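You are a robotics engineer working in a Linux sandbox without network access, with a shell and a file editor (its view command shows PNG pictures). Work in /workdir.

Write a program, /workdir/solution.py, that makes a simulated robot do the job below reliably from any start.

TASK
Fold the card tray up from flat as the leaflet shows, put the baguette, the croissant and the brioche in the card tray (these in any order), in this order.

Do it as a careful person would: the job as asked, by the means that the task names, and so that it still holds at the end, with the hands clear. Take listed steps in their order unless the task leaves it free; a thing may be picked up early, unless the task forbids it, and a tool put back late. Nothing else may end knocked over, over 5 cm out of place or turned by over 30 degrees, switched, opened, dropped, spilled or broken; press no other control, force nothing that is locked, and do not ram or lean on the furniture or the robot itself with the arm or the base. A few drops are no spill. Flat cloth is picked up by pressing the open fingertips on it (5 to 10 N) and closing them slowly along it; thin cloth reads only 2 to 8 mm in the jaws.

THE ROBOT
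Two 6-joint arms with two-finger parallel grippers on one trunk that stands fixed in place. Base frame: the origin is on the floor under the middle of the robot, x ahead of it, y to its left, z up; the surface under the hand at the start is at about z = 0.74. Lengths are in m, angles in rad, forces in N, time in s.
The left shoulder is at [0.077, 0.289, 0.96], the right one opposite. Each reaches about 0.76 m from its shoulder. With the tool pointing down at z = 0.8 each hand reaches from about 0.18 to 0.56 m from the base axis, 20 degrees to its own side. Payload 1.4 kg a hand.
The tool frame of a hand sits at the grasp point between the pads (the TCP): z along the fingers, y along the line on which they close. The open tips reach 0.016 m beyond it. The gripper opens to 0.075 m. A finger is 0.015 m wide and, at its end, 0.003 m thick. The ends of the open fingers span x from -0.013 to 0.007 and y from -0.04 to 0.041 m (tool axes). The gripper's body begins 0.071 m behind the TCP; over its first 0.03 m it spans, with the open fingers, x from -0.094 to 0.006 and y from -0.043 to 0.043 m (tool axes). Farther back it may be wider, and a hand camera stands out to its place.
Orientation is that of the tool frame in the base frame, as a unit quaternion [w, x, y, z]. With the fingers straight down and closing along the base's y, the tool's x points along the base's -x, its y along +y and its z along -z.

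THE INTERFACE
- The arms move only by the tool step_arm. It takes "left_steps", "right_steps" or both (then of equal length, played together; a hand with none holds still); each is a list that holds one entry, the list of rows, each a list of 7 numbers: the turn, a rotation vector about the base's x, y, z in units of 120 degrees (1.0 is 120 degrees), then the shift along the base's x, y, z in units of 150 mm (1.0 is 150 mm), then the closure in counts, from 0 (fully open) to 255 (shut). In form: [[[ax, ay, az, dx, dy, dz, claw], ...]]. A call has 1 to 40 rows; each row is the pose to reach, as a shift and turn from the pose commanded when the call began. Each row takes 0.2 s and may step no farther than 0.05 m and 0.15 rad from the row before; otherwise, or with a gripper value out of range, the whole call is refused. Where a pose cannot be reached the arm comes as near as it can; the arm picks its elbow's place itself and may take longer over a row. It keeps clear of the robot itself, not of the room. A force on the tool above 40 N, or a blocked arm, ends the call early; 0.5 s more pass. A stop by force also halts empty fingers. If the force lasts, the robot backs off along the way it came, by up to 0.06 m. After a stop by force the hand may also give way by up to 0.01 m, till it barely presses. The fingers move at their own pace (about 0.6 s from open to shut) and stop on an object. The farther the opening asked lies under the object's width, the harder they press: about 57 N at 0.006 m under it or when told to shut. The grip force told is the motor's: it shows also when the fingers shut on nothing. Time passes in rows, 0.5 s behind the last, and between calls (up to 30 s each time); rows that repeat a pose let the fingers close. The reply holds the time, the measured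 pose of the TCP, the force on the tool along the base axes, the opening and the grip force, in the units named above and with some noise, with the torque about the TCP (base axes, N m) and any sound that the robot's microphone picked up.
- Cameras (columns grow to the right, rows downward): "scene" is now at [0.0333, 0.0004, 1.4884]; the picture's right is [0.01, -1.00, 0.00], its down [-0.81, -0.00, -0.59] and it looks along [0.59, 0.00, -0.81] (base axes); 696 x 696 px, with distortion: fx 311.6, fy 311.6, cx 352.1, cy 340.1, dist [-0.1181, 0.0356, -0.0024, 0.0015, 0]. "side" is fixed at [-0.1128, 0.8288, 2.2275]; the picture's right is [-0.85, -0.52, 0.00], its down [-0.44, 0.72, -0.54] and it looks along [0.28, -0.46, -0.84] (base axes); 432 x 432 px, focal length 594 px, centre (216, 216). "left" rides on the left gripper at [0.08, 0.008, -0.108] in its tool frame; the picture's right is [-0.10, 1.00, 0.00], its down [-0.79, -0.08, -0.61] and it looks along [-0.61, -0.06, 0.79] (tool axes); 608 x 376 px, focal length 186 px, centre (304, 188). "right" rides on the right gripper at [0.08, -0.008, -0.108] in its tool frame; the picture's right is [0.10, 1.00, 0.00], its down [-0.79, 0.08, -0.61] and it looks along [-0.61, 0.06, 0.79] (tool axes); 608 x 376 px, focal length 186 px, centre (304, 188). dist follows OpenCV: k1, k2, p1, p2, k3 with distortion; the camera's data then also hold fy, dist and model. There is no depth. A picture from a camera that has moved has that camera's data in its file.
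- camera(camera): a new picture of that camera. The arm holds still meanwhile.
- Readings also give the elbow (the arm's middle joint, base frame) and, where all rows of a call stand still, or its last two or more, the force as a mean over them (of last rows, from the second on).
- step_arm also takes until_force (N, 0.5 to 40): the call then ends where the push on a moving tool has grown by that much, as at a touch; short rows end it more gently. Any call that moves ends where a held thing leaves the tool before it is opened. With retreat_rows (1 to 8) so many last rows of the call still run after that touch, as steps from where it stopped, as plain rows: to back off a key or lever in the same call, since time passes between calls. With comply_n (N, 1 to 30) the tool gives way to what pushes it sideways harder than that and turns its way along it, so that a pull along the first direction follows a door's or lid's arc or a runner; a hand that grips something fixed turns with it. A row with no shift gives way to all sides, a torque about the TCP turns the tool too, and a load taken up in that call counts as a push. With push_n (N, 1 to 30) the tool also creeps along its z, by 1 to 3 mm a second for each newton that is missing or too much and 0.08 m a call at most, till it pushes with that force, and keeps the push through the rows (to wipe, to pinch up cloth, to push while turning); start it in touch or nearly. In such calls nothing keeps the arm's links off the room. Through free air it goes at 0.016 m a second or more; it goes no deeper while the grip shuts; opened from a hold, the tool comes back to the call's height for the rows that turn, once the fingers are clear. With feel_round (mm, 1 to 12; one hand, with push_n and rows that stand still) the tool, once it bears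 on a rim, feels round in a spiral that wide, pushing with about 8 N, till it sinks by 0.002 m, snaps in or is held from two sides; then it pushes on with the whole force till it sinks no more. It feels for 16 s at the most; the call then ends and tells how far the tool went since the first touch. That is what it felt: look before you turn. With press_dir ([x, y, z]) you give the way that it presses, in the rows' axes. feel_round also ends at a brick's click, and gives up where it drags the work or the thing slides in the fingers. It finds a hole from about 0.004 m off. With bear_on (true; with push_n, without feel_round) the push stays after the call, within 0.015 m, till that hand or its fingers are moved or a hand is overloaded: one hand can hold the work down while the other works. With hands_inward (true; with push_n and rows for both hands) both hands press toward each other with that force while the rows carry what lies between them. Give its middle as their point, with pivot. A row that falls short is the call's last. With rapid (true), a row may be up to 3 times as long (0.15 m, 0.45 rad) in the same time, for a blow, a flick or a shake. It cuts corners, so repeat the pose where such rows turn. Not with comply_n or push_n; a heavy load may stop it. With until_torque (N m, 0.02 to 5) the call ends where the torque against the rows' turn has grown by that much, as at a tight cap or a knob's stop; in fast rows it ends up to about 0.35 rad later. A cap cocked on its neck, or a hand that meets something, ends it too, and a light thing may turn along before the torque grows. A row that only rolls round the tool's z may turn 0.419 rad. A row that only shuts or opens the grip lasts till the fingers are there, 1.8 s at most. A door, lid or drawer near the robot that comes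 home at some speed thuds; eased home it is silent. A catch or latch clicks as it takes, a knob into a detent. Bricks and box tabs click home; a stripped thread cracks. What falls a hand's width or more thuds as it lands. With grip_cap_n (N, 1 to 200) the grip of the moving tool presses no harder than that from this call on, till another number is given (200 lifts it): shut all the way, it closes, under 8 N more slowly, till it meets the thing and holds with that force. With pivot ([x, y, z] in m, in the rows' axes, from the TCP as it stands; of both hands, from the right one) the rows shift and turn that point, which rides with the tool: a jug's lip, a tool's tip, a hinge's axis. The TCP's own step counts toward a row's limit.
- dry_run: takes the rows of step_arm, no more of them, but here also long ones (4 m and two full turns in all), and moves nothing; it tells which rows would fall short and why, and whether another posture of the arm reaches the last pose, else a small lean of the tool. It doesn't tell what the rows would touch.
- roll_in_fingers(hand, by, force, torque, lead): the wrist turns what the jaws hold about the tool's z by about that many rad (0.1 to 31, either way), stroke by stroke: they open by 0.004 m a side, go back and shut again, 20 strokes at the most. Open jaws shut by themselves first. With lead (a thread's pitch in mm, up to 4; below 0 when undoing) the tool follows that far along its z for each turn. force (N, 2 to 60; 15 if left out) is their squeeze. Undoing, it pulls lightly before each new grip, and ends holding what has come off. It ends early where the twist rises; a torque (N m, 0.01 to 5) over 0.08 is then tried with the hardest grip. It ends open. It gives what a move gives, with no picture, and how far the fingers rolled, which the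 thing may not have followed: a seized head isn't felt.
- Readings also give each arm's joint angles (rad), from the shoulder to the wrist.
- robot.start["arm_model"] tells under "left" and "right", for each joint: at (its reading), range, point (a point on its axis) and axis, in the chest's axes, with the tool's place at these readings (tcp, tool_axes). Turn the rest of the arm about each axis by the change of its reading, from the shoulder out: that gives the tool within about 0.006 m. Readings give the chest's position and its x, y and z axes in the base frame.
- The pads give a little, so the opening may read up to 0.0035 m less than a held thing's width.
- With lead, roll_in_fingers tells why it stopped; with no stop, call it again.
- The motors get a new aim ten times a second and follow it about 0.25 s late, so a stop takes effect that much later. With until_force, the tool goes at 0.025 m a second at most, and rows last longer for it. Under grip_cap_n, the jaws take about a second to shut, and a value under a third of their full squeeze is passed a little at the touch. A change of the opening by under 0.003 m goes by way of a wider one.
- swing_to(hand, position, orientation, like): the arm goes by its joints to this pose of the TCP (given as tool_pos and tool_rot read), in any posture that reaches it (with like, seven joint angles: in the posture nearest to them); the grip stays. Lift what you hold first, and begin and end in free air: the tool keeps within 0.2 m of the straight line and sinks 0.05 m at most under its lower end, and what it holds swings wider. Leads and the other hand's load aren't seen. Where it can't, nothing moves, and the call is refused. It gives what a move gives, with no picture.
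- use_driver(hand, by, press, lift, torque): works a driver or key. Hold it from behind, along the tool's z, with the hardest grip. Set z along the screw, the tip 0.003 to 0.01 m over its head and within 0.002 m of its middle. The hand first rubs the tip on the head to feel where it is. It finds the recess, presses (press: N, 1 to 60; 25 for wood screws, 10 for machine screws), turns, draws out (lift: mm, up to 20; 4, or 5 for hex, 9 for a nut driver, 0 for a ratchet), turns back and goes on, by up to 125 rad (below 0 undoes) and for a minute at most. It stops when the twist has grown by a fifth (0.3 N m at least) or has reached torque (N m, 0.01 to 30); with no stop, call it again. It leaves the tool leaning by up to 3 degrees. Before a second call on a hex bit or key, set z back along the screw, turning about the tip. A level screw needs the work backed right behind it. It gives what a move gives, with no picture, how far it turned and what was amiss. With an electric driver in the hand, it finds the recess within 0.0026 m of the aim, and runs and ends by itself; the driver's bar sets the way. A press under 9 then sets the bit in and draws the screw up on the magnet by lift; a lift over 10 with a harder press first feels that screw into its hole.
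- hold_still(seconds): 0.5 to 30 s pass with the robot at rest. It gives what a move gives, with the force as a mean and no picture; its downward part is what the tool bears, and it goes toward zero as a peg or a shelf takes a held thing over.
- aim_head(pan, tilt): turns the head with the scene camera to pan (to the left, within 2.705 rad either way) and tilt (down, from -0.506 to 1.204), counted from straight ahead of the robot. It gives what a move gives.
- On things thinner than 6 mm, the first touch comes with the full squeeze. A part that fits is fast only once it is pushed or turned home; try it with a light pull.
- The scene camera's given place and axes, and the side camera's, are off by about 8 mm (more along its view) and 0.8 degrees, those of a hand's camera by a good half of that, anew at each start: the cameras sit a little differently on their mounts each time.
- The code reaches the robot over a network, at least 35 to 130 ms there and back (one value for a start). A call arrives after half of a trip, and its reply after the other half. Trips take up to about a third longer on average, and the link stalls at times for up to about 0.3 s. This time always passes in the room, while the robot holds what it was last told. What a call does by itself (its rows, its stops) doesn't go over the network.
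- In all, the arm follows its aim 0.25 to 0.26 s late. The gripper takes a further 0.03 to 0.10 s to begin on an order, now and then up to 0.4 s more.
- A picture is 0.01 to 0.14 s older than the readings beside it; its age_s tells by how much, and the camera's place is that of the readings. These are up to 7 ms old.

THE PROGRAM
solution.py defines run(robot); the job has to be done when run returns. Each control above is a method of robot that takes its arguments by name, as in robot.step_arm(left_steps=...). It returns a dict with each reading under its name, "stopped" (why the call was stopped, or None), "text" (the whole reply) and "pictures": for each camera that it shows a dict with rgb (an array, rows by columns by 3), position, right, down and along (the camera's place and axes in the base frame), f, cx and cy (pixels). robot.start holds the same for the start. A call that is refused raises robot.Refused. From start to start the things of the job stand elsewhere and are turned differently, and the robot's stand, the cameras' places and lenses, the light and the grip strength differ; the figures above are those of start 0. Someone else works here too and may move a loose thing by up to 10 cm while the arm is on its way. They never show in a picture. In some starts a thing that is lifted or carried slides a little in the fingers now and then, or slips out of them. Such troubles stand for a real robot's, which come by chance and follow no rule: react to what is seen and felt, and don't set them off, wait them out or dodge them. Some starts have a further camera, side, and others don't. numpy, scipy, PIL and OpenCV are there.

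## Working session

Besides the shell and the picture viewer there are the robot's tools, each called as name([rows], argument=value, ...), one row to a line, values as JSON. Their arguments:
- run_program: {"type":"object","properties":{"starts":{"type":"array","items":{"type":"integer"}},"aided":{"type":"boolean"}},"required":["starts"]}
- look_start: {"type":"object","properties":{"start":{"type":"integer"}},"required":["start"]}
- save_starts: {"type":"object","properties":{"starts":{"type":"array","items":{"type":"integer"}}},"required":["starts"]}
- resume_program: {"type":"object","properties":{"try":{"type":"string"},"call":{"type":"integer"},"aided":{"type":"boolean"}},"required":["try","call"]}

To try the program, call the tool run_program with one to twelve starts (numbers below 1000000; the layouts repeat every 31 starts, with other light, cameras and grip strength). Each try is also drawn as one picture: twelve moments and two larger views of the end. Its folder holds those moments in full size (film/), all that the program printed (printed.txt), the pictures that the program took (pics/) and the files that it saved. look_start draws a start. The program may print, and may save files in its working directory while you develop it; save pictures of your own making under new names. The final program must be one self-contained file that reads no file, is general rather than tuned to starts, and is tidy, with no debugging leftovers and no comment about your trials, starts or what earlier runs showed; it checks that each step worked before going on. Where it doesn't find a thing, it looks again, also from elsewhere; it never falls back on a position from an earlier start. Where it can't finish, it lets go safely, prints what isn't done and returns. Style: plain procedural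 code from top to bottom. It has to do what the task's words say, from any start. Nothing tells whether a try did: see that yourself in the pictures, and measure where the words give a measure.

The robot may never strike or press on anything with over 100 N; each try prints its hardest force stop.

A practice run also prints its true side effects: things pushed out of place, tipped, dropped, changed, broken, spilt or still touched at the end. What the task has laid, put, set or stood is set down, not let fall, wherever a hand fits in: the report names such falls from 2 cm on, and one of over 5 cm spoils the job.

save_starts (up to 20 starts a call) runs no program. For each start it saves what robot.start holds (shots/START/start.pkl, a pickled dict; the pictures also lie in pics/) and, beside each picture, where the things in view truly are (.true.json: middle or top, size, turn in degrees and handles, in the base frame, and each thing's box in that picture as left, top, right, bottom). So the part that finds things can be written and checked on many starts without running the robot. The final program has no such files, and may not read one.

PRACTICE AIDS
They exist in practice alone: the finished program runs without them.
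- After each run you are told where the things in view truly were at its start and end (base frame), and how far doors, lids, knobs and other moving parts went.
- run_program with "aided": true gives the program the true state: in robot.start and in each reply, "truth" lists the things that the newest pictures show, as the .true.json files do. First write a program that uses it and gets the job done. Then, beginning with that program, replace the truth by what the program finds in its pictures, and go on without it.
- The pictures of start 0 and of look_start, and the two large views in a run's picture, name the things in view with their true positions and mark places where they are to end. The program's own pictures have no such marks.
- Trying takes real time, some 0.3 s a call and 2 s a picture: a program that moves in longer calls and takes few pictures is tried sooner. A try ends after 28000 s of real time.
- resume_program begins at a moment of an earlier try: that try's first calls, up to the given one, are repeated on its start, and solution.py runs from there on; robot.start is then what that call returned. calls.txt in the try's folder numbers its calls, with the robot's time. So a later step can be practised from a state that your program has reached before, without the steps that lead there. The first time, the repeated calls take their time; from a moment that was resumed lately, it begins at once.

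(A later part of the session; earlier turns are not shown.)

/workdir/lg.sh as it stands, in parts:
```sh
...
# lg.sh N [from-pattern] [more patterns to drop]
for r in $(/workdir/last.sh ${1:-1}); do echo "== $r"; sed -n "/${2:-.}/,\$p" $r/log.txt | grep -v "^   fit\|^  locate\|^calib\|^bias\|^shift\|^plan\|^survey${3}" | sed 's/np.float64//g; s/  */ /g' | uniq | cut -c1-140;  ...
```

```bash
cd /workdir; sed -n '70,128p;168,310p' runs/085_start16/log.txt | sed 's/np.float64//g; s/  */ /g' | cut -c1-160
```

```text
plan -0.55 [ 0.02 -0.09 0.001] [25. 0. 0.]
(0, 0) (0, 50) (0.155, 0, 60)
 fit 257 299 0.0 [-0.1 0. -0.3] [ 2.3 -2. -2.9] [1.]
 locate right [0.3853 0.1847 0.7439] [ 0.8 1.4 -0.3]
hold [ 17.6 -91.7 -0.5] [3.3, -2.1, 18.7]
 fit 203 253 0.0 [-0.4 1. -0.3] [ 1.9 2.8 -1. ] [0.]
 locate left [0.3856 0.18 0.742 ] [-2. 2.4 2.3]
 down [98. -1.3] [-0.3 -5.4] 0.0 
 meet [91.9 -1. ] [-5.9 -2.3] 0.0 
 push [83.5 -0.8] [-8. -2.1] 0.0 
 lift [80.4 3.4] [-10.6 3.7] 0.0 RFe=3
 rise [63.5 49.8] [-1.6 2.6] 0.0 RFe=37
 free [91.6 74.5] [0.1 4.1] 0.0 RFe=12
 shut 7,3.4 43,4.2 w 35.5 roll 1 [7. 0. 0.] 55.2 18.0 F=2
 rolled -12,-4.0 12,22.2 w 35.5 roll 47 [3. 2. 1.] 55.2 17.2 F=48 RFe=14
 shut 27,3.2 27,3.2 w 0.0 roll 2 [ 6. 0. -0.] 42.4 18.5 F=14 RFe=1
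 round 14,15.3 37,17.0 w 23.7 roll 4 [ 8. 2. -0.] 0.0 17.5 F=25 RFe=13
 grip 14,11.1 14,11.1 w 0.0 roll 3 [ 7. -0. -1.] 42.6 17.5 F=19 RFe=11
 held -24,-10.3 -24,-10.3 w 0.0 roll 56 [-0. 0. 3.] 42.4 18.1 RFe=8
 up -15,72.3 15,72.1 w 30.0 roll 0 [ 0. -1. -2.] 0.1 18.1 F=17
 fit 216 223 0.0 [ 0.1 -0. -0.9] [43.9 -0.2 1.2] [-28. -14.]
survey [0.3787 0.1847 0.741 ] 3.9 edge 0.299 board (array([ 0.52 , -0.195]), 73) [0.526, -0.196, 0.746]
 #136 tray [0.377, 0.183, 0.741] 94.0 tilt 0 F=17 B=85 RFe=7 RBe=-2 LBe=-8
shift [0.385 0.18 ] [ 0.0063 -0.0047] -3.8678059452496343
plan 1.11 [ 0. -0.14 0.001] [ 15. -10. -3.]
 fit 255 357 0.002 [ 0.2 -0.1 0.2] [ 3.4 -1.2 -2.2] [ 5. -0.]
 locate right [0.3752 0.1856 0.7432] [ 0.6 1.5 -0.5]
 fit 296 407 0.004 [ 0.6 -0.3 0.2] [ 3. 5. -1.1] [ 4. -0.]
 locate left [0.3761 0.1795 0.7421] [-2.6 2.6 2.1]
 fit 191 201 0.0 [ 0. -0. -1.1] [40.8 -0.1 1.2] [-23. 2.]
survey [0.3842 0.1793 0.741 ] 1.1 edge 0.299 board (array([ 0.52 , -0.195]), 73) [0.526, -0.196, 0.746]
 #148 tray [0.38, 0.178, 0.741] 91.0 tilt 0 F=17 B=85 RFe=7 RBe=-2 LBe=-8
shift [0.385 0.18 ] [0.0008 0.0007] -1.1190730936301276
STEP fold_ears ('left',)
plan 0.09 [ 0. -0.03 0.001] [25. 0. 0.]
 fit 233 291 0.003 [-0.1 -0.1 -0.2] [ 7.1 -1.8 -3.6] [2. 0.]
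 locate right [0.3771 0.181 0.7446] [ 0.7 1.6 -0.3]
hold [ 1.4 -33.4 0.3] [-0.5, -0.1, 9.7]
 fit 117 162 0.003 [-0.5 0. 0.7] [4.9 3.5 3. ] [-6. 0.]
 locate left [0.3794 0.1757 0.738 ] [-2. 2.6 1.5]
 ear [ 40.3 158.9 14.7] [3.6, 0.8, -3.1] F=14
 ear [65.2 56.8 19.7] 
 fit 241 286 0.001 [-0.2 0.3 -1.3] [ 1. -1.2 -3.3] [-1. 2. 0.]
 locate left [0.3783 0.1769 0.7413] [-1.8 2.3 2.7]
 ear [-48. 162.7 18.1] [-3.8, 2.4, 1.7] B=91 RBe=50
 ear [-66.9 59.3 17.1] B=83 RBe=164
 fit 184 189 0.0 [ 0.1 -0. -0.9] [44.2 -1.3 1. ] [-31. 0. -1. 0.]
survey [0.3808 0.1782 0.741 ] 0.9 edge 0.299 board (array([ 0.52 , -0.195]), 75) [0.526, -0.196, 0.746]
 #175 tray [0.381, 0.177, 0.741] 91.0 tilt 0 F=14 B=84 RFe=7 RBe=84 LBe=-8
shift [0.385 0.175] [ 0.0042 -0.0032] -0.8697376161782816
STEP fold_ears ('right',)
plan 0.9 [0. 0.03 0.001] [-15. 0. 0.]
 fit 306 352 0.006 [-0.2 -0.6 1. ] [ 5.7 3.1 -2.5] [1. 4. 5. 4.]
 locate left [0.3751 0.175 0.7435] [-1.6 2.9 1.7]
hold [-2.5 32.3 0.6] [0.0, 0.4, 9.2]
 fit 134 178 0.0 [0.2 0. 0.3] [-0.1 -0.5 -0.4] [-1. -1. 0. 1.]
 locate right [0.3809 0.1786 0.7414] [ 0.4 1.6 -0.6]
 ear [ 42.2 -161.3 12.8] [5.8, 3.4, -2.5] B=84 RBe=83
 ear [ 68.1 -53.4 27.4] 
 open [-16.9 12. ] [-0.1 -0.9] 26.3 
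 up [-14.6 86.5] [0.6 3.2] 26.3 
CLICKS 2
 #246 tray [0.381, 0.176, 0.741] 91.0 tilt 0 F=14 B=86 RFe=7 RBe=83 LBe=90 Lo=89 Lt=88 Li=91
 fit 234 264 0.0 [-0.1 -0. 0.3] [ 51.4 7.7 -10.9] [-28. -0. -1. 0. 0. 6.]
survey [0.3737 0.1716 0.741 ] 0.7 edge 0.294 board (array([ 0.5125, -0.1925]), 73) [0.526, -0.196, 0.746]
 #249 tray [0.381, 0.176, 0.741] 91.0 tilt 0 F=14 B=86 RFe=7 RBe=83 LBe=90 Lo=89 Lt=88 Li=91
shift [0.385 0.18 ] [0.0113 0.0084] -0.7310630862628914
plan 1.03 [ 0. -0.06 0.001] [ 15. -10. 1.]
 fit 162 186 0.047 [-0. 0.1 0.1] [ 9.6 -5.3 -5.3] [-7. -7. -6. 3. 0. 3.]
 locate right [0.364 0.1768 0.7463] [ 0.6 1.5 -0.7]
 fit 257 292 0.013 [-0. 0.7 0.3] [-1.3 -0.8 -5.3] [ 4. -1. -0. -5. -7. 2.]
 locate left [0.375 0.1725 0.7463] [-1.8 2.9 1.4]
 fit 432 470 0.0 [-0.1 -0. 0.8] [50.1 8.7 -9.9] [-27. -16. -2. -0. -2. 5.]
survey [0.3873 0.182 0.741 ] -0.8 edge 0.294 board (array([ 0.5125, -0.1925]), 75) [0.526, -0.196, 0.746]
 #261 tray [0.394, 0.187, 0.741] 89.0 tilt 0 F=14 B=86 RFe=8 RBe=83 LBe=90 Lo=89 Lt=88 Li=91
shift [0.385 0.18 ] [-0.0023 -0.002 ] 0.8347676212914452
STEP fold_end ('left',)
plan 0.52 [ 0. -0.03 0.001] [ 25. -15. 3.]
0 (0, 28)
 fit 220 273 0.037 [-0. 0.1 -0.5] [ 0.1 -7.2 -4.4] [21. -4. -3. -1. 3. 2.]
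 locate right [0.3873 0.1892 0.7454] [ 0.6 1.3 -0.3]
hold [ -3.3 -31.8 -0.5] [2.6, -2.8, 18.5]
 fit 149 178 0.001 [ 0.2 0.7 -0.5] [-4.3 -2. -2.6] [ 0. 2. -1. 0. -3. 0.]
 locate left [0.3917 0.1839 0.7436] [-2. 2.2 2. ]
 down [104.6 -3.2] [-0.1 -4.5] 0.0 
 meet [96.2 -1.2] [-5.7 -2.1] 0.0 
 push [91.2 -0.9] [-8.1 -2.4] 0.0 
 lift [90.8 2.8] [-11.1 4.6] 0.0 Rt=3 Ri=3
 rise [49.9 34.8] [0.5 4.1] 0.0 Rt=86
 free [98. 81.5] [0.3 1.3] 0.0 Rt=72 Ri=2
 round [26.5 22.5] [ 0.3 -2.8] 50.3 
 grip [42.6 25.3] [-0.8 2.9] 1.1 Ro=5 Rt=83
 arc [-1.4 65.4] [-4.2 4.9] 1.1 F=2 RFe=88 RBe=91 Ro=91 Rt=7 Ri=-7
 back [30.7 54.7] [ 0.2 -0.9] 1.1 RFe=47 RBe=86 Ro=50 Rt=40 Ri=0
 free [11.4 97.4] [-0.2 3.3] 30.0 Ro=48
 rolled [-28.9 49.3] [-1.6 -1.6] 34.8 RBe=90 Ro=90 Rt=87 Ri=5
 (-25, 0, 2) [-26.9 35.5] [ 0.2 -3.5] 30.7 Rt=104 Ri=10
 (25, 2) [-23.5 27. ] [ 0.9 -3.9] 26.6 Ri=23
 ('shut', 0.02) [-9.1 24.7] [-0.2 -9.6] 11.8 Rt=103 Ri=57
 eased [-18.5 16.2] [ 0.1 -1.7] 22.2 Ri=48
 low [-18.6 13.9] [-0. -5.] 22.2 Ri=50
 ('shut', 0.011) [-3.6 14.1] [-0.3 -1.3] 5.6 Rt=71 Ri=109
 light [-4.2 13.8] [-1.3 -4.3] 6.3 Rt=74 Ri=107
 NOTE heard: click, click
 pressed [-4.2 7.2] [ -1.3 -16.1] 6.7 Rt=89 Ri=91
 open [-15. 3.2] [-0.3 1.6] 26.3 Ro=89 Ri=90
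 up [-15.1 89.1] [-0.1 2.2] 26.3 
CLICKS 2
 #303 tray [0.393, 0.19, 0.741] 89.0 tilt 0 F=2 B=86 RFe=47 RBe=90 LBe=90 Ro=89 Rt=89 Ri=90 Lo=89 Lt=88 Li=91
 fit 429 466 0.002 [-0. 0. -1.] [ 32.2 9.8 -21.6] [-11. -16. 5. -0. 7. 5.]
survey [0.3827 0.1833 0.741 ] -1.0 edge 0.291 board (array([ 0.5025, -0.1925]), 73) [0.526, -0.196, 0.746]
 #306 tray [0.393, 0.19, 0.741] 89.0 tilt 0 F=2 B=86 RFe=46 RBe=90 LBe=90 Ro=89 Rt=89 Ri=90 Lo=89 Lt=88 Li=91
STEP clear_up ()
shift [0.4012 0.105 ] [ 0.0186 -0.0783] 1.0318477221736047
plan 2.45 [ 0. -0.06 0.001] [ 15. -25. 4.]
 fit 265 340 0.021 [0.1 0.2 0.3] [-1.1 -6. -7.3] [29. -5. 0. 2. 10. 3.]
 locate right [0.3838 0.1892 0.7483] [ 0.5 1.1 -0.6]
 fit 230 272 0.024 [-0.3 -0.3 0.2] [10.9 -5.7 -6.1] [ 5. 0. 2. -5. 2. 1.]
 locate left [0.3719 0.1892 0.7471] [-1.7 2.5 1.7]
 fit 405 431 0.002 [ 0.1 0. -1.3] [ -1.5 3.4 -12.2] [-15. -18. 5. 3. 5. 3.]
survey [0.3993 0.1142 0.741 ] 5.3 edge 0.294 board (array([ 0.51 , -0.195]), 73) [0.526, -0.196, 0.746]
 #318 tray [0.407, 0.115, 0.741] 95.0 tilt 0 F=2 B=86 RFe=43 RBe=90 LBe=90 Ro=89 Rt=89 Ri=90 Lo=89 Lt=90 Li=89
shift [0.4012 0.1 ] [ 0.0019 -0.0142] -5.332829348712219
 fit 410 437 0.002 [ 0.2 0. -1.3] [ -1.6 3.6 -12.3] [-14. -18. 5. 3. 5. 3.]
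survey [0.3994 0.1141 0.741 ] 5.3 edge 0.294 board (array([ 0.51 , -0.195]), 73) [0.526, -0.196, 0.746]
 #319 tray [0.407, 0.115, 0.741] 95.0 tilt 0 F=2 B=86 RFe=43 RBe=90 LBe=90 Ro=89 Rt=89 Ri=90 Lo=89 Lt=90 Li=89
 bread baguette 0.8 [ 0.5375 -0.105 ] -16 [0.552, -0.112, 0.77] -107.0
 bread croissant 0.54 [ 0.49 -0.27] -22 [0.501, -0.279, 0.771] -107.0
 bread brioche 0.68 [ 0.4925 -0.1825] -90 [0.498, -0.185, 0.78] -107.0
 option baguette left 2.56 (-48, 0) 0.72
 option baguette right 0.32 (-12, 6) 1.42
 option croissant right 0.0 (0, 0) 1.6
 option brioche left 2.56 (-48, 0) 0.72
 option brioche right 0.0 (0, 0) 0.0
 see baguette 0.72 [12.8694 -5.0838] 0 [ 0.55 -0.11] [0.552, -0.112, 0.77] -107.0
 see baguette 0.74 [ 0. -0.] 0 [ 0.55 -0.11] [0.552, -0.112, 0.77] -107.0
 touch [ 129.4 -239.4 15.4] [ 132.3706 -236.7354 16.8342] 0.0747 [-9.9, -3.2, 4.9]
 see baguette 0.43 [ 2.5 -2.5] -2 [ 0.5525 -0.1125] [0.552, -0.112, 0.77] -107.0
 gripped [ 135.6 -238. 20.3] 0.0429 5.9
 gripped [ 135.6 -238. 20.3] 0.0429 6.1
 fit 48 56 0.0 [-0.4 0.1 0.5] [-9.9 -0.8 -5.4] [-5. 1. 0. 0. -1. 0.]
 locate right [0.4092 0.1159 0.7464] [ 0.9 1.1 -1.1]
 see baguette 0.67 [ 2.214 28.7123] -6 [0.4275 0.1375] [0.438, 0.108, 0.822] -3.0
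 touch [49.9 -9.2 16.2] [ 43.4298 -22.9827 7.1786] 0.0411 [-4.0, -3.2, 5.0]
 let go 0.057 0.0
 fit 443 495 0.217 [0. 0. 1.] [ -2.4 1.9 -11.3] [-15. -17. 5. 3. 5. 3.]
survey [0.3951 0.1109 0.741 ] 7.0 edge 0.294 board (array([ 0.51 , -0.195]), 73) [0.526, -0.196, 0.746]
 #343 tray [0.402, 0.111, 0.741] 97.0 tilt 0 F=2 B=86 RFe=43 RBe=90 LBe=90 Ro=89 Rt=89 Ri=90 Lo=89 Lt=90 Li=89
 bread baguette 0.6 [0.445 0.095] -87 [0.46, 0.103, 0.76] 3.0
 bread croissant 0.55 [ 0.485 -0.2675] -24 [0.501, -0.279, 0.771] -107.0
 bread brioche 0.68 [ 0.4925 -0.1825] -90 [0.498, -0.185, 0.78] -107.0
 option croissant right 0.0 (0, 0) 0.9
 option brioche left 2.56 (-48, 0) 0.72
 option brioche right 0.0 (0, 0) 0.0
 see croissant 0.56 [ 7.8313 -7.6997] 4 [ 0.4925 -0.275 ] [0.501, -0.279, 0.771] -107.0
 touch [ 46.7 -396.3 10.4] [ 49.5547 -394.912 13. ] 0.0751 [0.6, -0.6, 6.4]
 see croissant 0.5 [ 5. -2.5] -2 [ 0.4975 -0.2775] [0.501, -0.279, 0.771] -107.0
 gripped [ 54.4 -396.6 16. ] 0.0437 22.1
 gripped [ 54.6 -396.4 16.1] 0.0403 7.9
 gripped [ 54.6 -396.4 16.1] 0.04 7.0
 fit 35 53 0.046 [-0. -0.2 0. ] [ 15.5 -10.6 1.5] [14. 1. 0. 0. -0. 0.]
TROUBLE put the tray is not where it was
 touch [ 54.3 -400.1 14.4] [ 54.2123 -398.0033 12.9335] 0.04 [1.9, 0.3, 7.0]
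 let go 0.0562 0.0
 fit 442 497 0.219 [0. 0. 1.] [ -2.6 2. -11.2] [-15. -18. 5. 3. 5. 3.]
survey [0.3953 0.1109 0.741 ] 7.0 edge 0.294 board (array([ 0.51 , -0.195]), 73) [0.526, -0.196, 0.746]
 #367 tray [0.402, 0.111, 0.741] 97.0 tilt 0 F=2 B=86 RFe=43 RBe=90 LBe=90 Ro=89 Rt=89 Ri=90 Lo=89 Lt=90 Li=89
 bread baguette 0.6 [0.445 0.095] -87 [0.46, 0.103, 0.76] 3.0
 bread croissant 0.56 [ 0.485 -0.2675] -26 [0.501, -0.279, 0.771] -107.0
 bread brioche 0.69 [ 0.4925 -0.1825] -90 [0.498, -0.185, 0.78] -107.0
 option croissant right 0.0 (0, 0) 0.9
 option brioche left 2.56 (-48, 0) 0.72
 option brioche right 0.0 (0, 0) 0.0
 see croissant 0.56 [ 5.3313 -7.6997] 6 [ 0.49 -0.275] [0.501, -0.279, 0.771] -107.0
 touch [ 44.1 -398. 10.5] [ 46.751 -394.5787 13. ] 0.0751 [1.2, -0.3, 5.5]
 see croissant 0.48 [ 7.5 -2.5] -6 [ 0.4975 -0.2775] [0.501, -0.279, 0.771] -107.0
 gripped [ 53.3 -400. 16.6] 0.0414 3.9
 gripped [ 53.3 -400. 16.6] 0.0414 4.9
 fit 38 50 0.045 [-0.1 -0.1 0. ] [18. -6. -2.2] [15. 3. 0. 0. -0. 0.]
TROUBLE put the tray is not where it was
 touch [ 53.1 -399.1 14. ] [ 53.8885 -397.9781 13.0336] 0.0414 [-2.8, -0.3, 7.8]
 let go 0.0573 0.1
 fit 447 498 0.219 [0.1 0. 1. ] [ -2.5 1.9 -11.3] [-15. -17. 5. 3. 5. 3.]
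survey [0.3952 0.1109 0.741 ] 7.0 edge 0.294 board (array([ 0.51 , -0.195]), 73) [0.526, -0.196, 0.746]
 #390 tray [0.402, 0.111, 0.741] 97.0 tilt 0 F=2 B=86 RFe=43 RBe=90 LBe=90 Ro=89 Rt=89 Ri=90 Lo=89 Lt=90 Li=89
 bread baguette 0.6 [0.445 0.095] -87 [0.46, 0.103, 0.76] 3.0
 bread croissant 0.54 [ 0.4825 -0.27 ] -22 [0.498, -0.281, 0.771] -106.0
 bread brioche 0.69 [ 0.4925 -0.1825] -90 [0.498, -0.185, 0.78] -107.0
 option croissant right 0.0 (0, 0) 0.9
 option brioche left 2.56 (-48, 0) 0.72
 option brioche right 0.0 (0, 0) 0.0
 see croissant 0.56 [ 5.3296 -5.2015] 2 [ 0.4875 -0.275 ] [0.498, -0.281, 0.771] -106.0
 touch [ 41.3 -396.1 10.4] [ 44.3094 -394.3063 13. ] 0.0751 [0.7, 0.9, 5.9]
 see croissant 0.48 [ 7.5 -5. ] -6 [ 0.495 -0.28 ] [0.498, -0.281, 0.771] -106.0
 gripped [ 49.8 -399.9 16.3] 0.0425 4.1
 gripped [ 49.9 -400. 16.3] 0.0425 4.0
 fit 38 55 0.044 [-0.1 -0.2 0.1] [16.7 -7.1 -1.7] [15. 5. 0. 0. 0. 0.]
TROUBLE put the tray is not where it was
 touch [ 49.4 -400.9 14.3] [ 51.1399 -400.1879 12.9365] 0.0425 [-3.5, -0.7, 5.8]
 let go 0.0585 0.0
 fit 441 491 0.219 [0.1 0. 1. ] [ -2.4 2. -11.2] [-15. -17. 5. 3. 5. 3.]
survey [0.3951 0.1109 0.741 ] 7.0 edge 0.294 board (array([ 0.51 , -0.195]), 73) [0.526, -0.196, 0.746]
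```

View /workdir/runs/085_start16/film.png

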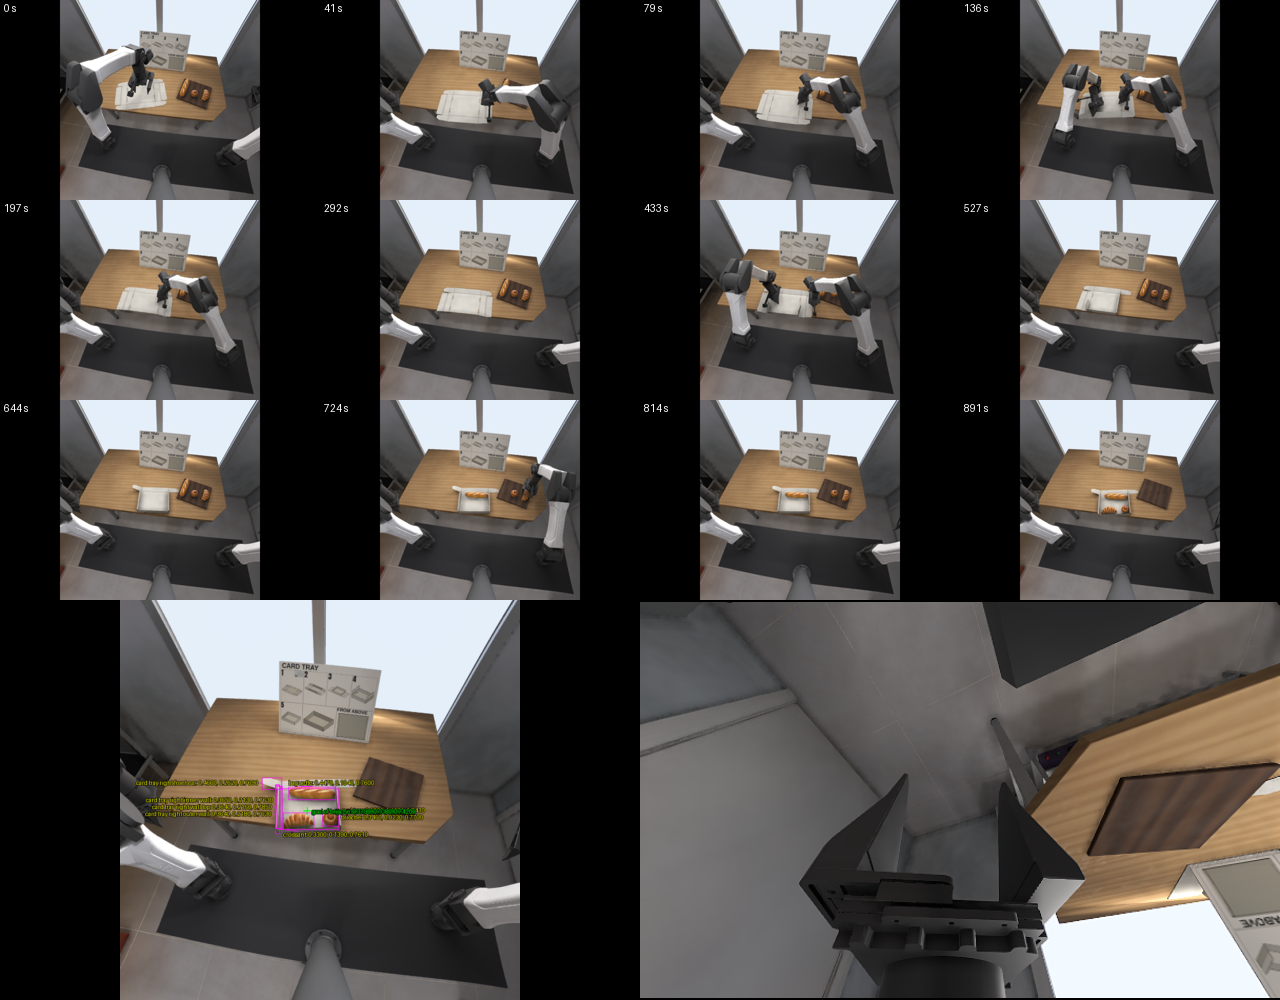

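```bash
cd /workdir; for k in 1 2 7 11 24 4 23 29 0 10 16 13; do echo "== $k"; grep  "^   \(shut\|rolled\|grip\|held\|up\|round\) [-0-9]*,\|^   free\|STEP" runs/085_start$k/log.txt | sed '/STEP fold_ears/,$d' | sed 's/np.float64//g; s/  */ /g; s/\[[^]]*\] [0-9.]* [0-9.]*//; s/roll [-0-9]*//' | grep -v "^ round\|^ held" | cut -c1-100 | awk '{printf "%s |", $0} /^ up/{print ""}' | sed 's/free \[[^]]*\] \[[^]]*\] [0-9.]*/free/g; s/STEP fold_wall//g; s/ [-0-9]*,[-0-9.]* \([-0-9]*,[-0-9.]*\) w/ \1/g; s/  */ /g'; done
```

```text
== 1
STEP first_look () | (-1,) | free [90.5 80.5] LFe=14 | shut 45,4.0 35.9 | rolled 28,38.8 35.9 F=50 | shut 40,4.6 35.9 F=21 LFe=16 | rolled 25,37.4 35.7 F=70 Lo=-3 Lt=2 | shut 38,3.7 33.7 F=30 LFe=14 Lo=0 Lt=-0 | rolled 24,35.8 33.3 F=79 Lo=-5 Lt=2 Li=2 | shut 16,6.8 5.6 F=82 LFe=-2 Lo=0 Lt=-0 Li=0 | grip 13,8.4 1.2 F=92 LFe=5 | up 10,77.8 30.1 F=85 RFe=-7 LFe=-2 |
 (1,) | free [93.2 76.8] LBe=12 | shut 40,4.1 36.2 | rolled 20,28.1 36.2 B=49 | shut 37,4.1 36.6 B=17 | rolled 19,25.9 36.4 B=65 Lo=-1 | shut 36,5.5 35.0 B=25 LBe=10 Lo=-0 Lt=1 | rolled 18,25.8 34.8 B=74 | shut 5,19.6 1.9 B=85 LBe=0 | grip 1,21.5 1.0 B=89 LBe=-0 | up 15,73.5 30.1 B=85 RBe=-6 LBe=5 |
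== 2
STEP first_look () | (-1,) | free [91.6 81.3] | shut 47,4.2 35.2 RBe=12 | rolled 26,39.5 35.2 B=50 RBe=17 | shut 41,4.1 34.6 B=22 RBe=13 | rolled 21,34.2 34.2 B=70 RBe=18 | shut 37,3.2 30.1 B=35 RBe=9 | rolled 20,31.2 30.1 B=85 RBe=14 Ro=-2 | shut 28,4.6 11.8 B=72 RBe=-5 Ro=0 | grip 8,10.8 1.0 B=91 RBe=4 | up 9,76.6 30.1 B=83 RBe=3 LBe=-1 |
 (1,) | free [92.6 74.6] RFe=12 | shut 44,5.6 35.5 | rolled 16,27.1 35.5 F=48 RFe=10 | shut 37,2.2 36.8 F=16 | rolled 15,25.4 36.2 F=64 RFe=7 Ro=-1 | shut 34,1.4 35.8 F=23 Ro=0 | rolled 15,24.4 34.9 F=73 | shut 17,21.2 6.4 F=58 RFe=-4 | grip -4,28.3 1.0 F=88 RFe=-4 | up 16,74.8 29.8 F=83 RFe=7 LFe=-3 |
== 7
STEP first_look () | (-1,) | free [87.8 81.9] | shut 46,4.2 35.4 LFe=12 | rolled 27,31.0 35.4 F=50 | shut 37,4.0 35.6 F=19 | rolled 25,30.2 35.4 F=68 Lo=-3 Lt=1 | shut 35,3.2 33.2 F=30 LFe=10 Lo=-0 Lt=-0 | rolled 26,28.6 32.7 F=81 Lo=-5 Lt=2 Li=2 | shut 7,5.4 1.9 F=88 LFe=2 Lo=0 Lt=0 Li=1 | grip 11,8.0 1.4 F=92 | up 10,78.6 30.0 F=86 RFe=-7 LFe=-2 |
 (1,) | free [90.9 74.9] LBe=11 | shut 42,4.1 35.9 | rolled 23,36.3 35.9 B=52 | shut 39,4.2 35.4 B=20 | rolled 22,35.7 35.4 B=70 LBe=13 Lo=-3 Lt=2 | shut 36,3.8 32.7 B=31 LBe=11 Lo=-1 Lt=0 | rolled 20,33.2 32.4 B=82 LBe=13 Lo=-6 Lt=3 | shut 13,5.6 3.5 B=85 LBe=1 Lo=0 Lt=0 | grip 9,10.6 1.1 B=91 LBe=4 | up 14,74.1 30.0 B=85 RBe=-6 LBe=1 |
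== 11
STEP first_look () | (-1,) | free [89.4 81. ] | shut 46,4.6 35.3 F=4 | rolled 29,33.0 35.3 F=53 LFe=14 | shut 40,4.0 34.4 F=22 LFe=12 | rolled 28,31.3 34.2 F=72 Ro=1 Lo=-4 | shut 36,3.7 31.1 F=34 LFe=9 Lo=-1 | rolled 27,30.3 31.1 F=85 RBe=2 Lo=-6 | shut 9,5.9 1.4 F=88 LFe=3 Lo=0 | grip 9,8.3 1.4 F=93 | up 13,77.2 30.0 F=86 RFe=-8 LFe=-3 |
 (1,) | free [92. 75.2] LBe=12 | shut 44,5.3 35.8 | rolled 25,36.2 35.8 B=52 LBe=10 Lo=-1 | shut 38,4.3 35.6 B=22 RBe=1 LBe=12 | rolled 22,35.3 35.3 B=73 LBe=10 Lo=-5 Lt=3 | shut 36,4.7 31.6 B=34 LBe=6 Lo=-1 Lt=1 | rolled 1,10.2 1.1 B=137 LBe=-2 Lo=1 | grip 6,13.7 1.1 B=91 LBe=0 | up 15,73.4 30.0 B=86 RBe=-6 LBe=1 |
== 24
STEP first_look () | (-1,) | free [88.1 80.8] | shut 43,4.4 35.4 RBe=13 | rolled 27,32.6 35.4 B=50 RBe=15 | shut 38,4.2 34.8 B=21 RBe=13 | rolled 23,29.1 34.7 B=70 RBe=15 Ro=-1 | shut 36,2.6 31.3 B=32 RBe=7 | rolled 25,29.3 31.2 B=82 RBe=8 Ro=-3 | shut 10,6.3 1.3 B=88 RBe=4 Ro=1 | grip 13,8.1 1.3 B=93 | up 9,77.3 30.3 B=84 RBe=2 LBe=-1 |
 (1,) | free [90.8 77.7] RFe=11 | shut 44,6.2 35.7 | rolled 24,35.4 35.7 F=50 | shut 38,3.5 35.5 F=20 | rolled 21,34.8 35.4 F=71 Ro=-4 Rt=3 | shut 34,3.5 33.1 F=31 Ro=-1 Rt=0 | rolled 19,32.5 32.1 F=83 Ro=-6 Rt=3 Ri=2 | shut 10,12.1 1.2 F=88 RFe=1 Ro=0 Rt=-0 Ri=0 | grip 7,14.7 1.1 F=91 RFe=1 | up 16,75.3 30.0 F=85 RFe=1 LFe=-6 |
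== 4
STEP first_look () | (-1,) | free [89.8 81. ] | shut 52,3.3 35.1 LFe=9 | rolled 27,30.6 35.1 F=50 LFe=13 | shut 39,3.2 35.1 F=21 LFe=10 | rolled 22,26.6 34.5 F=70 | shut 24,13.8 8.7 F=63 LFe=-7 | grip 40,13.1 16.8 F=41 LFe=-23 | (-1,) | shut 25,3.5 10.8 F=81 RFe=-1 LFe=-12 | grip 6,11.1 0.9 F=90 | up 9,76.6 30.0 F=85 RFe=-1 LFe=-2 |
 (1,) | free [92.4 74.6] LBe=12 | shut 40,3.2 36.0 | rolled 22,34.8 36.0 B=50 | shut 38,3.2 35.7 B=19 LBe=13 | rolled 20,32.9 35.4 B=68 LBe=16 | shut 38,4.0 33.9 B=27 LBe=10 | rolled 20,31.0 33.3 B=77 LBe=13 Lo=-2 | shut 7,18.1 1.5 B=88 LBe=0 Lo=0 | grip 3,23.2 1.2 B=91 LBe=0 | up 14,72.4 30.0 B=84 RBe=1 LBe=6 |
== 23
STEP first_look () | (-1,) | free [90.6 80.2] | shut 53,1.6 34.9 LFe=5 | rolled 24,27.1 34.8 F=48 LFe=14 | shut 39,2.9 34.9 F=19 LFe=7 | rolled 20,22.3 34.7 F=67 | shut 20,13.6 7.8 F=54 LFe=-12 | grip 40,8.8 12.7 F=41 LFe=-23 | (-1,) | shut 5,7.5 1.1 F=87 RFe=-1 LFe=-0 | grip 2,10.8 1.1 F=88 | up 10,76.6 30.1 F=85 RFe=-1 LFe=-6 |
 (1,) | free [91.2 72.8] LBe=11 | shut 42,7.4 35.8 | rolled 22,41.5 35.8 B=51 LBe=7 | shut 39,6.2 35.0 B=21 LBe=9 | rolled 21,40.8 34.6 B=70 | shut 14,7.0 1.1 B=89 LBe=4 | grip 11,9.9 1.8 B=92 LBe=4 | up 14,74.3 29.8 B=84 RBe=-8 LBe=3 |
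== 29
STEP first_look () | (-1,) | free [91.5 80.3] | shut 50,3.8 35.6 | rolled 26,45.2 35.6 F=50 | shut 44,3.7 35.0 F=22 LFe=15 | rolled 22,42.5 34.8 F=70 | shut 16,4.9 1.1 F=89 LFe=5 | grip 28,11.1 1.1 F=94 LFe=7 | up 11,76.6 30.1 F=83 RFe=-1 LFe=8 |
 (1,) | free [91.8 76.3] LBe=13 | shut 44,5.7 35.8 | rolled 10,20.4 35.8 B=47 | shut 23,4.8 0.0 B=8 LBe=-0 | grip -1,9.0 0.0 B=17 LBe=2 | up 15,73.4 30.0 |
== 0
STEP first_look () | (-1,) | free [91.8 82.6] | shut 43,5.2 35.3 LFe=11 | rolled 25,35.1 35.3 F=50 LFe=17 | shut 39,4.9 34.7 F=20 LFe=12 | rolled 21,31.5 34.7 F=69 LFe=18 | shut 34,6.1 31.9 F=31 LFe=11 | rolled 20,32.8 31.6 F=81 RBe=1 LFe=14 Ro=2 Lo=-2 | shut 20,7.3 8.7 F=77 LFe=-3 Lo=0 | grip 6,10.1 1.5 F=94 | up 10,79.6 30.1 F=87 RFe=-12 LFe=-10 |
 (1,) | free [89.9 77.6] LBe=12 | shut 43,7.4 35.7 B=1 | rolled 19,33.2 35.7 B=49 LBe=8 | shut 37,4.6 37.2 B=15 LBe=12 | rolled 20,34.6 36.9 B=66 LBe=9 Lo=-3 Lt=2 | shut 38,5.5 35.7 B=24 Lo=0 Lt=-0 | rolled 20,33.2 34.4 B=76 LBe=7 Lo=-3 Lt=2 | shut 37,4.7 34.7 B=29 LBe=9 Lo=0 Lt=-0 | rolled 19,31.9 32.5 B=82 LBe=6 Lo=-4 Lt=2 | shut 17,11.5 3.4 B=86 LBe=-2 Lo=1 Lt=0 | grip 10,11.0 0.9 B=91 LBe=1 | up 15,75.8 30.1 B=85 RBe=-9 LBe=1 |
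== 10
STEP first_look () | (-1,) | free [91.3 79.8] LFe=14 | shut 45,4.1 35.6 F=4 | rolled 28,36.1 35.6 F=53 | shut 41,3.5 35.3 F=21 | rolled 27,35.3 35.0 F=71 LFe=16 Lo=-4 Lt=2 Li=2 | shut 40,3.8 34.0 F=28 LFe=14 Lo=-0 Lt=0 Li=0 | rolled 26,34.4 33.7 F=77 Lo=-6 Lt=2 Li=2 | shut 12,5.4 1.0 F=90 LFe=4 Lo=0 Lt=0 Li=1 | grip 19,5.7 1.7 F=95 | up 12,75.0 30.4 F=86 RFe=-8 LFe=-2 |
 (1,) | free [93.4 75. ] LBe=11 | shut 43,6.3 35.6 B=1 | rolled 21,30.5 35.6 B=50 | shut 37,4.0 36.6 B=18 LBe=13 | rolled 20,29.4 36.3 B=67 LBe=11 Lo=-3 Lt=2 | shut 13,13.9 1.0 B=88 LBe=3 Lo=0 Lt=0 | grip 10,8.1 1.0 B=92 LBe=3 | up 13,72.6 30.0 B=86 RBe=-8 LBe=-0 |
== 16
STEP first_look () | (-1,) | free [90.6 80.9] | shut 49,3.2 35.5 | rolled 28,40.8 35.5 B=51 | shut 44,4.1 35.5 B=21 RBe=15 | rolled 24,38.0 35.2 B=69 | shut 42,3.3 30.7 B=35 RBe=6 | rolled 24,34.9 30.3 B=85 RBe=8 Ro=-2 | shut 11,7.3 1.1 B=89 RBe=2 Ro=1 | grip 30,8.7 1.9 B=95 RBe=4 | up 9,76.0 30.3 B=86 RBe=-2 LBe=-8 |
 (1,) | free [91.6 74.5] RFe=12 | shut 43,4.2 35.5 F=2 | rolled 12,22.2 35.5 F=48 RFe=14 | shut 27,3.2 0.0 F=14 RFe=1 | grip 14,11.1 0.0 F=19 RFe=11 | up 15,72.1 30.0 F=17 |
== 13
STEP first_look () | (-1,) | free [92. 81.4] LFe=13 | shut 46,3.2 35.5 | rolled 28,37.7 35.5 F=51 LFe=15 | shut 42,3.6 34.8 F=22 | rolled 25,35.1 34.8 F=72 LFe=17 Lo=-3 Lt=1 | shut 42,3.1 33.5 F=28 LFe=14 Lo=-0 | rolled 26,34.0 33.3 F=78 LFe=16 Lo=-4 Li=2 | shut 18,3.7 1.0 F=90 LFe=5 Lo=0 Li=0 | grip 16,10.2 1.0 F=93 LFe=4 | up 10,76.7 30.2 F=83 RFe=-1 LFe=6 |
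 (1,) | free [94.2 74.8] LBe=12 | shut 44,5.8 35.4 | rolled 18,27.0 35.4 B=49 | shut 36,4.1 36.1 B=16 LBe=10 Lt=-0 | rolled 16,24.6 36.0 B=64 LBe=8 | shut 0,26.8 1.0 B=85 LBe=-2 | grip 1,20.1 1.0 B=90 LBe=-0 | up 15,73.8 30.2 B=85 RBe=-9 LBe=2 |
```

```bash
cd /workdir; sed -n '160,190p' runs/085_start29/log.txt | sed 's/np.float64//g; s/  */ /g' | cut -c1-160; echo; sed -n '95,118p' runs/085_start24/log.txt | sed 's/np.float64//g; s/  */ /g' | cut -c1-160; grep -h "^survey" runs/085_start29/log.txt | head -8 | cut -c1-130; grep "bias" runs/085_start*/log.txt
```

```text
 NOTE heard: click, click
 pressed [-5.5 6.3] [ -1.7 -14.3] 6.5 Rt=91 Ri=90
 open [-13.7 3.7] [-0.7 0.2] 26.2 
 up [-17.5 85.2] [0.2 2.4] 26.2 
CLICKS 2
 #241 tray [0.374, 0.145, 0.741] -89.0 tilt 0 F=85 B=15 RFe=90 LFe=83 LBe=7 Ro=89 Rt=90 Ri=89
 fit 234 266 0.0 [-0.1 -0. -0.8] [ 52.5 6.9 -14.8] [-28. 5. -1. 5. 0. 6.]
survey [0.3677 0.1364 0.741 ] 1.8 edge 0.341 board (array([ 0.555 , -0.1575]), 48) [0.567, -0.165, 0.746]
 #244 tray [0.374, 0.145, 0.741] -89.0 tilt 0 F=85 B=15 RFe=90 LFe=83 LBe=7 Ro=89 Rt=90 Ri=89
shift [0.3869 0.16 ] [0.0191 0.0236] -1.7941629414089941
plan 1.03 [ 0. -0.06 0.001] [ 15. -10. -0.]
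 fit 192 211 0.035 [ 0.2 -0.4 0.8] [ 3.4 -12.7 -7.4] [ 9. -1. -1. 2. -2. 3.]
 locate right [0.364 0.149 0.7484] [ 1.1 0.6 -2.2]
 fit 264 320 0.0 [1. 0.4 0.1] [-5.2 -6.1 -0.4] [ 8. 1. 4. -12. -1. 0.]
 locate left [0.3727 0.1427 0.7414] [-1.4 4.2 0.7]
 fit 270 314 0.007 [-0. 0. 0.3] [ 8. 8.8 -14.8] [36. -0. -0. 9. 0. 6.]
survey [0.4369 0.1637 0.741 ] -0.3 edge 0.341 board (array([ 0.555 , -0.1575]), 48) [0.567, -0.165, 0.746]
 #256 tray [0.397, 0.173, 0.741] -91.0 tilt 0 F=85 B=15 RFe=90 LFe=83 LBe=8 Ro=89 Rt=90 Ri=89
shift [0.3869 0.16 ] [-0.0501 -0.0037] 0.26192187242391207
plan 1.03 [ 0. -0.06 0.001] [ 15. -10. 2.]
 fit 165 187 0.002 [-0.3 -0.2 -0.5] [ 20.4 -12.1 -5.2] [22. -0. 0. 1. 0. 2.]
 locate right [0.4166 0.1758 0.7462] [ 1.4 0.8 -1.7]
 fit 233 306 0.001 [ 0.1 -0. -0.1] [41.8 -6.2 -1.3] [-5. 4. -3. 10. -1. -5.]
 locate left [0.3951 0.17 0.7423] [-1.6 4.2 0.9]
 NOTE heard: thud
 fit 378 394 0.002 [-0. -0.1 -1.2] [-4.7 44.2 5.8] [ 4. -1. -1. 8. 0. 6.]
survey [0.8382 0.0885 0.741 ] -90.8 edge 0.351 board (array([ 0.5675, -0.165 ]), 47) [0.567, -0.165, 0.746]
 #268 tray [0.179, 0.142, 0.089] -53.0 tilt 147 F=85 B=15 RFe=90 LFe=82 LBe=8 Ro=89 Rt=90 Ri=89 Lt=1
shift [0.3869 0.41 ] [-0.4514 0.3215] 90.83527140086831
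TROUBLE fold_end the two hands cannot both reach the tray
 fit 171 171 0.001 [-0. 0. -1.6] [-4.8 3.7 1.4] [ 4. 0. -1. 0. 0. 0.]

 fit 109 129 0.001 [-0.1 -0. 0.1] [1.8 0.1 0.5] [2. 0.]
 locate left [0.3786 0.1108 0.7405] [ 0.4 -0.7 -1.7]
 ear [ 43. 162.5 14.7] [4.8, 0.9, -2.6] RFe=52
 ear [67. 58.6 20.3] RFe=167
 fit 181 203 0.001 [ 0.2 -0.3 0.2] [0.2 0.1 0.5] [ 2. -1. 0.]
 locate left [0.3784 0.1107 0.74 ] [ 0.2 -0.5 -1.8]
 ear [-59.9 168.2 15.5] [-5.7, 3.8, 5.5] B=92 RFe=85 RBe=40
 ear [-65.2 60.3 14.9] B=82 RBe=169
 fit 270 276 0.003 [ 0. -0.1 1. ] [ 6.4 -0.8 0.1] [0. 5. 0. 0.]
survey [ 0.9159 -0.0412 0.741 ] 83.0 edge 0.359 board (array([ 0.56 , -0.2775]), -18) [0.55, -0.273, 0.746]
 #162 tray [0.384, 0.107, 0.741] 88.0 tilt 0 F=84 B=81 RFe=85 RBe=87 LFe=-6 LBe=-1
shift [0.386 0.135] [-0.53 0.1762] -83.00443045079467
TROUBLE fold_ears the two hands cannot both reach the tray
 fit 274 278 0.003 [ 0. -0.1 1. ] [ 6.4 -0.9 0.1] [0. 5. 0. 0.]
survey [ 0.9158 -0.0413 0.741 ] 83.0 edge 0.359 board (array([ 0.56 , -0.2775]), -18) [0.55, -0.273, 0.746]
 #167 tray [0.384, 0.107, 0.741] 88.0 tilt 0 F=84 B=81 RFe=85 RBe=87 LFe=-6 LBe=-1
shift [0.386 0.135] [-0.5298 0.1763] -82.97941840570455
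TROUBLE fold_ears the two hands cannot both reach the tray
 fit 270 276 0.003 [ 0. -0.1 1. ] [ 6.4 -1.3 -0.3] [0. 5. 0. 0.]
survey [ 0.9154 -0.0412 0.741 ] 83.0 edge 0.359 board (array([ 0.56 , -0.2775]), -18) [0.55, -0.273, 0.746]
 #172 tray [0.384, 0.107, 0.741] 88.0 tilt 0 F=84 B=81 RFe=85 RBe=87 LFe=-6 LBe=-1
shift [0.391 0.13 ] [-0.5245 0.1712] -82.99482965273982
TROUBLE fold_ears the two hands cannot both reach the tray
 fit 248 254 0.003 [ 0. -0. 1.2] [ 6.3 -6.4 -0.7] [0. 5. 0. 0.]
survey [0.5379 0.318  0.741 ] 26.8 edge 0.361 board (array([ 0.5775, -0.1575]), 47) [0.567, -0.165, 0.746]
survey [0.5235 0.3104 0.741 ] 26.8 edge 0.349 board (array([ 0.5625, -0.165 ]), 47) [0.567, -0.165, 0.746]
survey [0.3995 0.159  0.741 ] 27.5 edge 0.349 board (array([ 0.5625, -0.165 ]), 47) [0.567, -0.165, 0.746]
survey [0.3812 0.1444 0.741 ] 1.0 edge 0.349 board (array([ 0.5625, -0.165 ]), 47) [0.567, -0.165, 0.746]
survey [0.3717 0.1372 0.741 ] 8.9 edge 0.349 board (array([ 0.5625, -0.165 ]), 47) [0.567, -0.165, 0.746]
survey [0.3856 0.1479 0.741 ] -2.3 edge 0.349 board (array([ 0.5625, -0.165 ]), 47) [0.567, -0.165, 0.746]
survey [0.3786 0.1488 0.741 ] 2.7 edge 0.349 board (array([ 0.5625, -0.165 ]), 47) [0.567, -0.165, 0.746]
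survey [0.3757 0.1481 0.741 ] 2.4 edge 0.349 board (array([ 0.5625, -0.165 ]), 47) [0.567, -0.165, 0.746]
runs/085_start0/log.txt:bias [ 0.0007 -0.0188 -0.    ] 0.25125
runs/085_start1/log.txt:bias [ 0.0117 -0.0039 -0.    ] 0.23624999999999996
runs/085_start10/log.txt:bias [ 0.0004 -0.007  -0.    ] 0.25125
runs/085_start11/log.txt:bias [ 0.0092  0.0074 -0.    ] 0.19374999999999998
runs/085_start13/log.txt:bias [ 0.0169 -0.0123 -0.    ] 0.23624999999999996
runs/085_start16/log.txt:bias [-0.0047  0.0034 -0.    ] 0.30374999999999996
runs/085_start2/log.txt:bias [-0.0014  0.0042 -0.    ] 0.25625
runs/085_start23/log.txt:bias [ 0.0065 -0.0005  0.    ] 0.33875
runs/085_start24/log.txt:bias [-0.0003 -0.0069  0.    ] 0.34624999999999995
runs/085_start29/log.txt:bias [-0.0144 -0.0074 -0.    ] 0.36124999999999996
runs/085_start4/log.txt:bias [-0.0084  0.0015  0.    ] 0.30874999999999997
runs/085_start7/log.txt:bias [-0.014  -0.0005  0.    ] 0.30874999999999997
```

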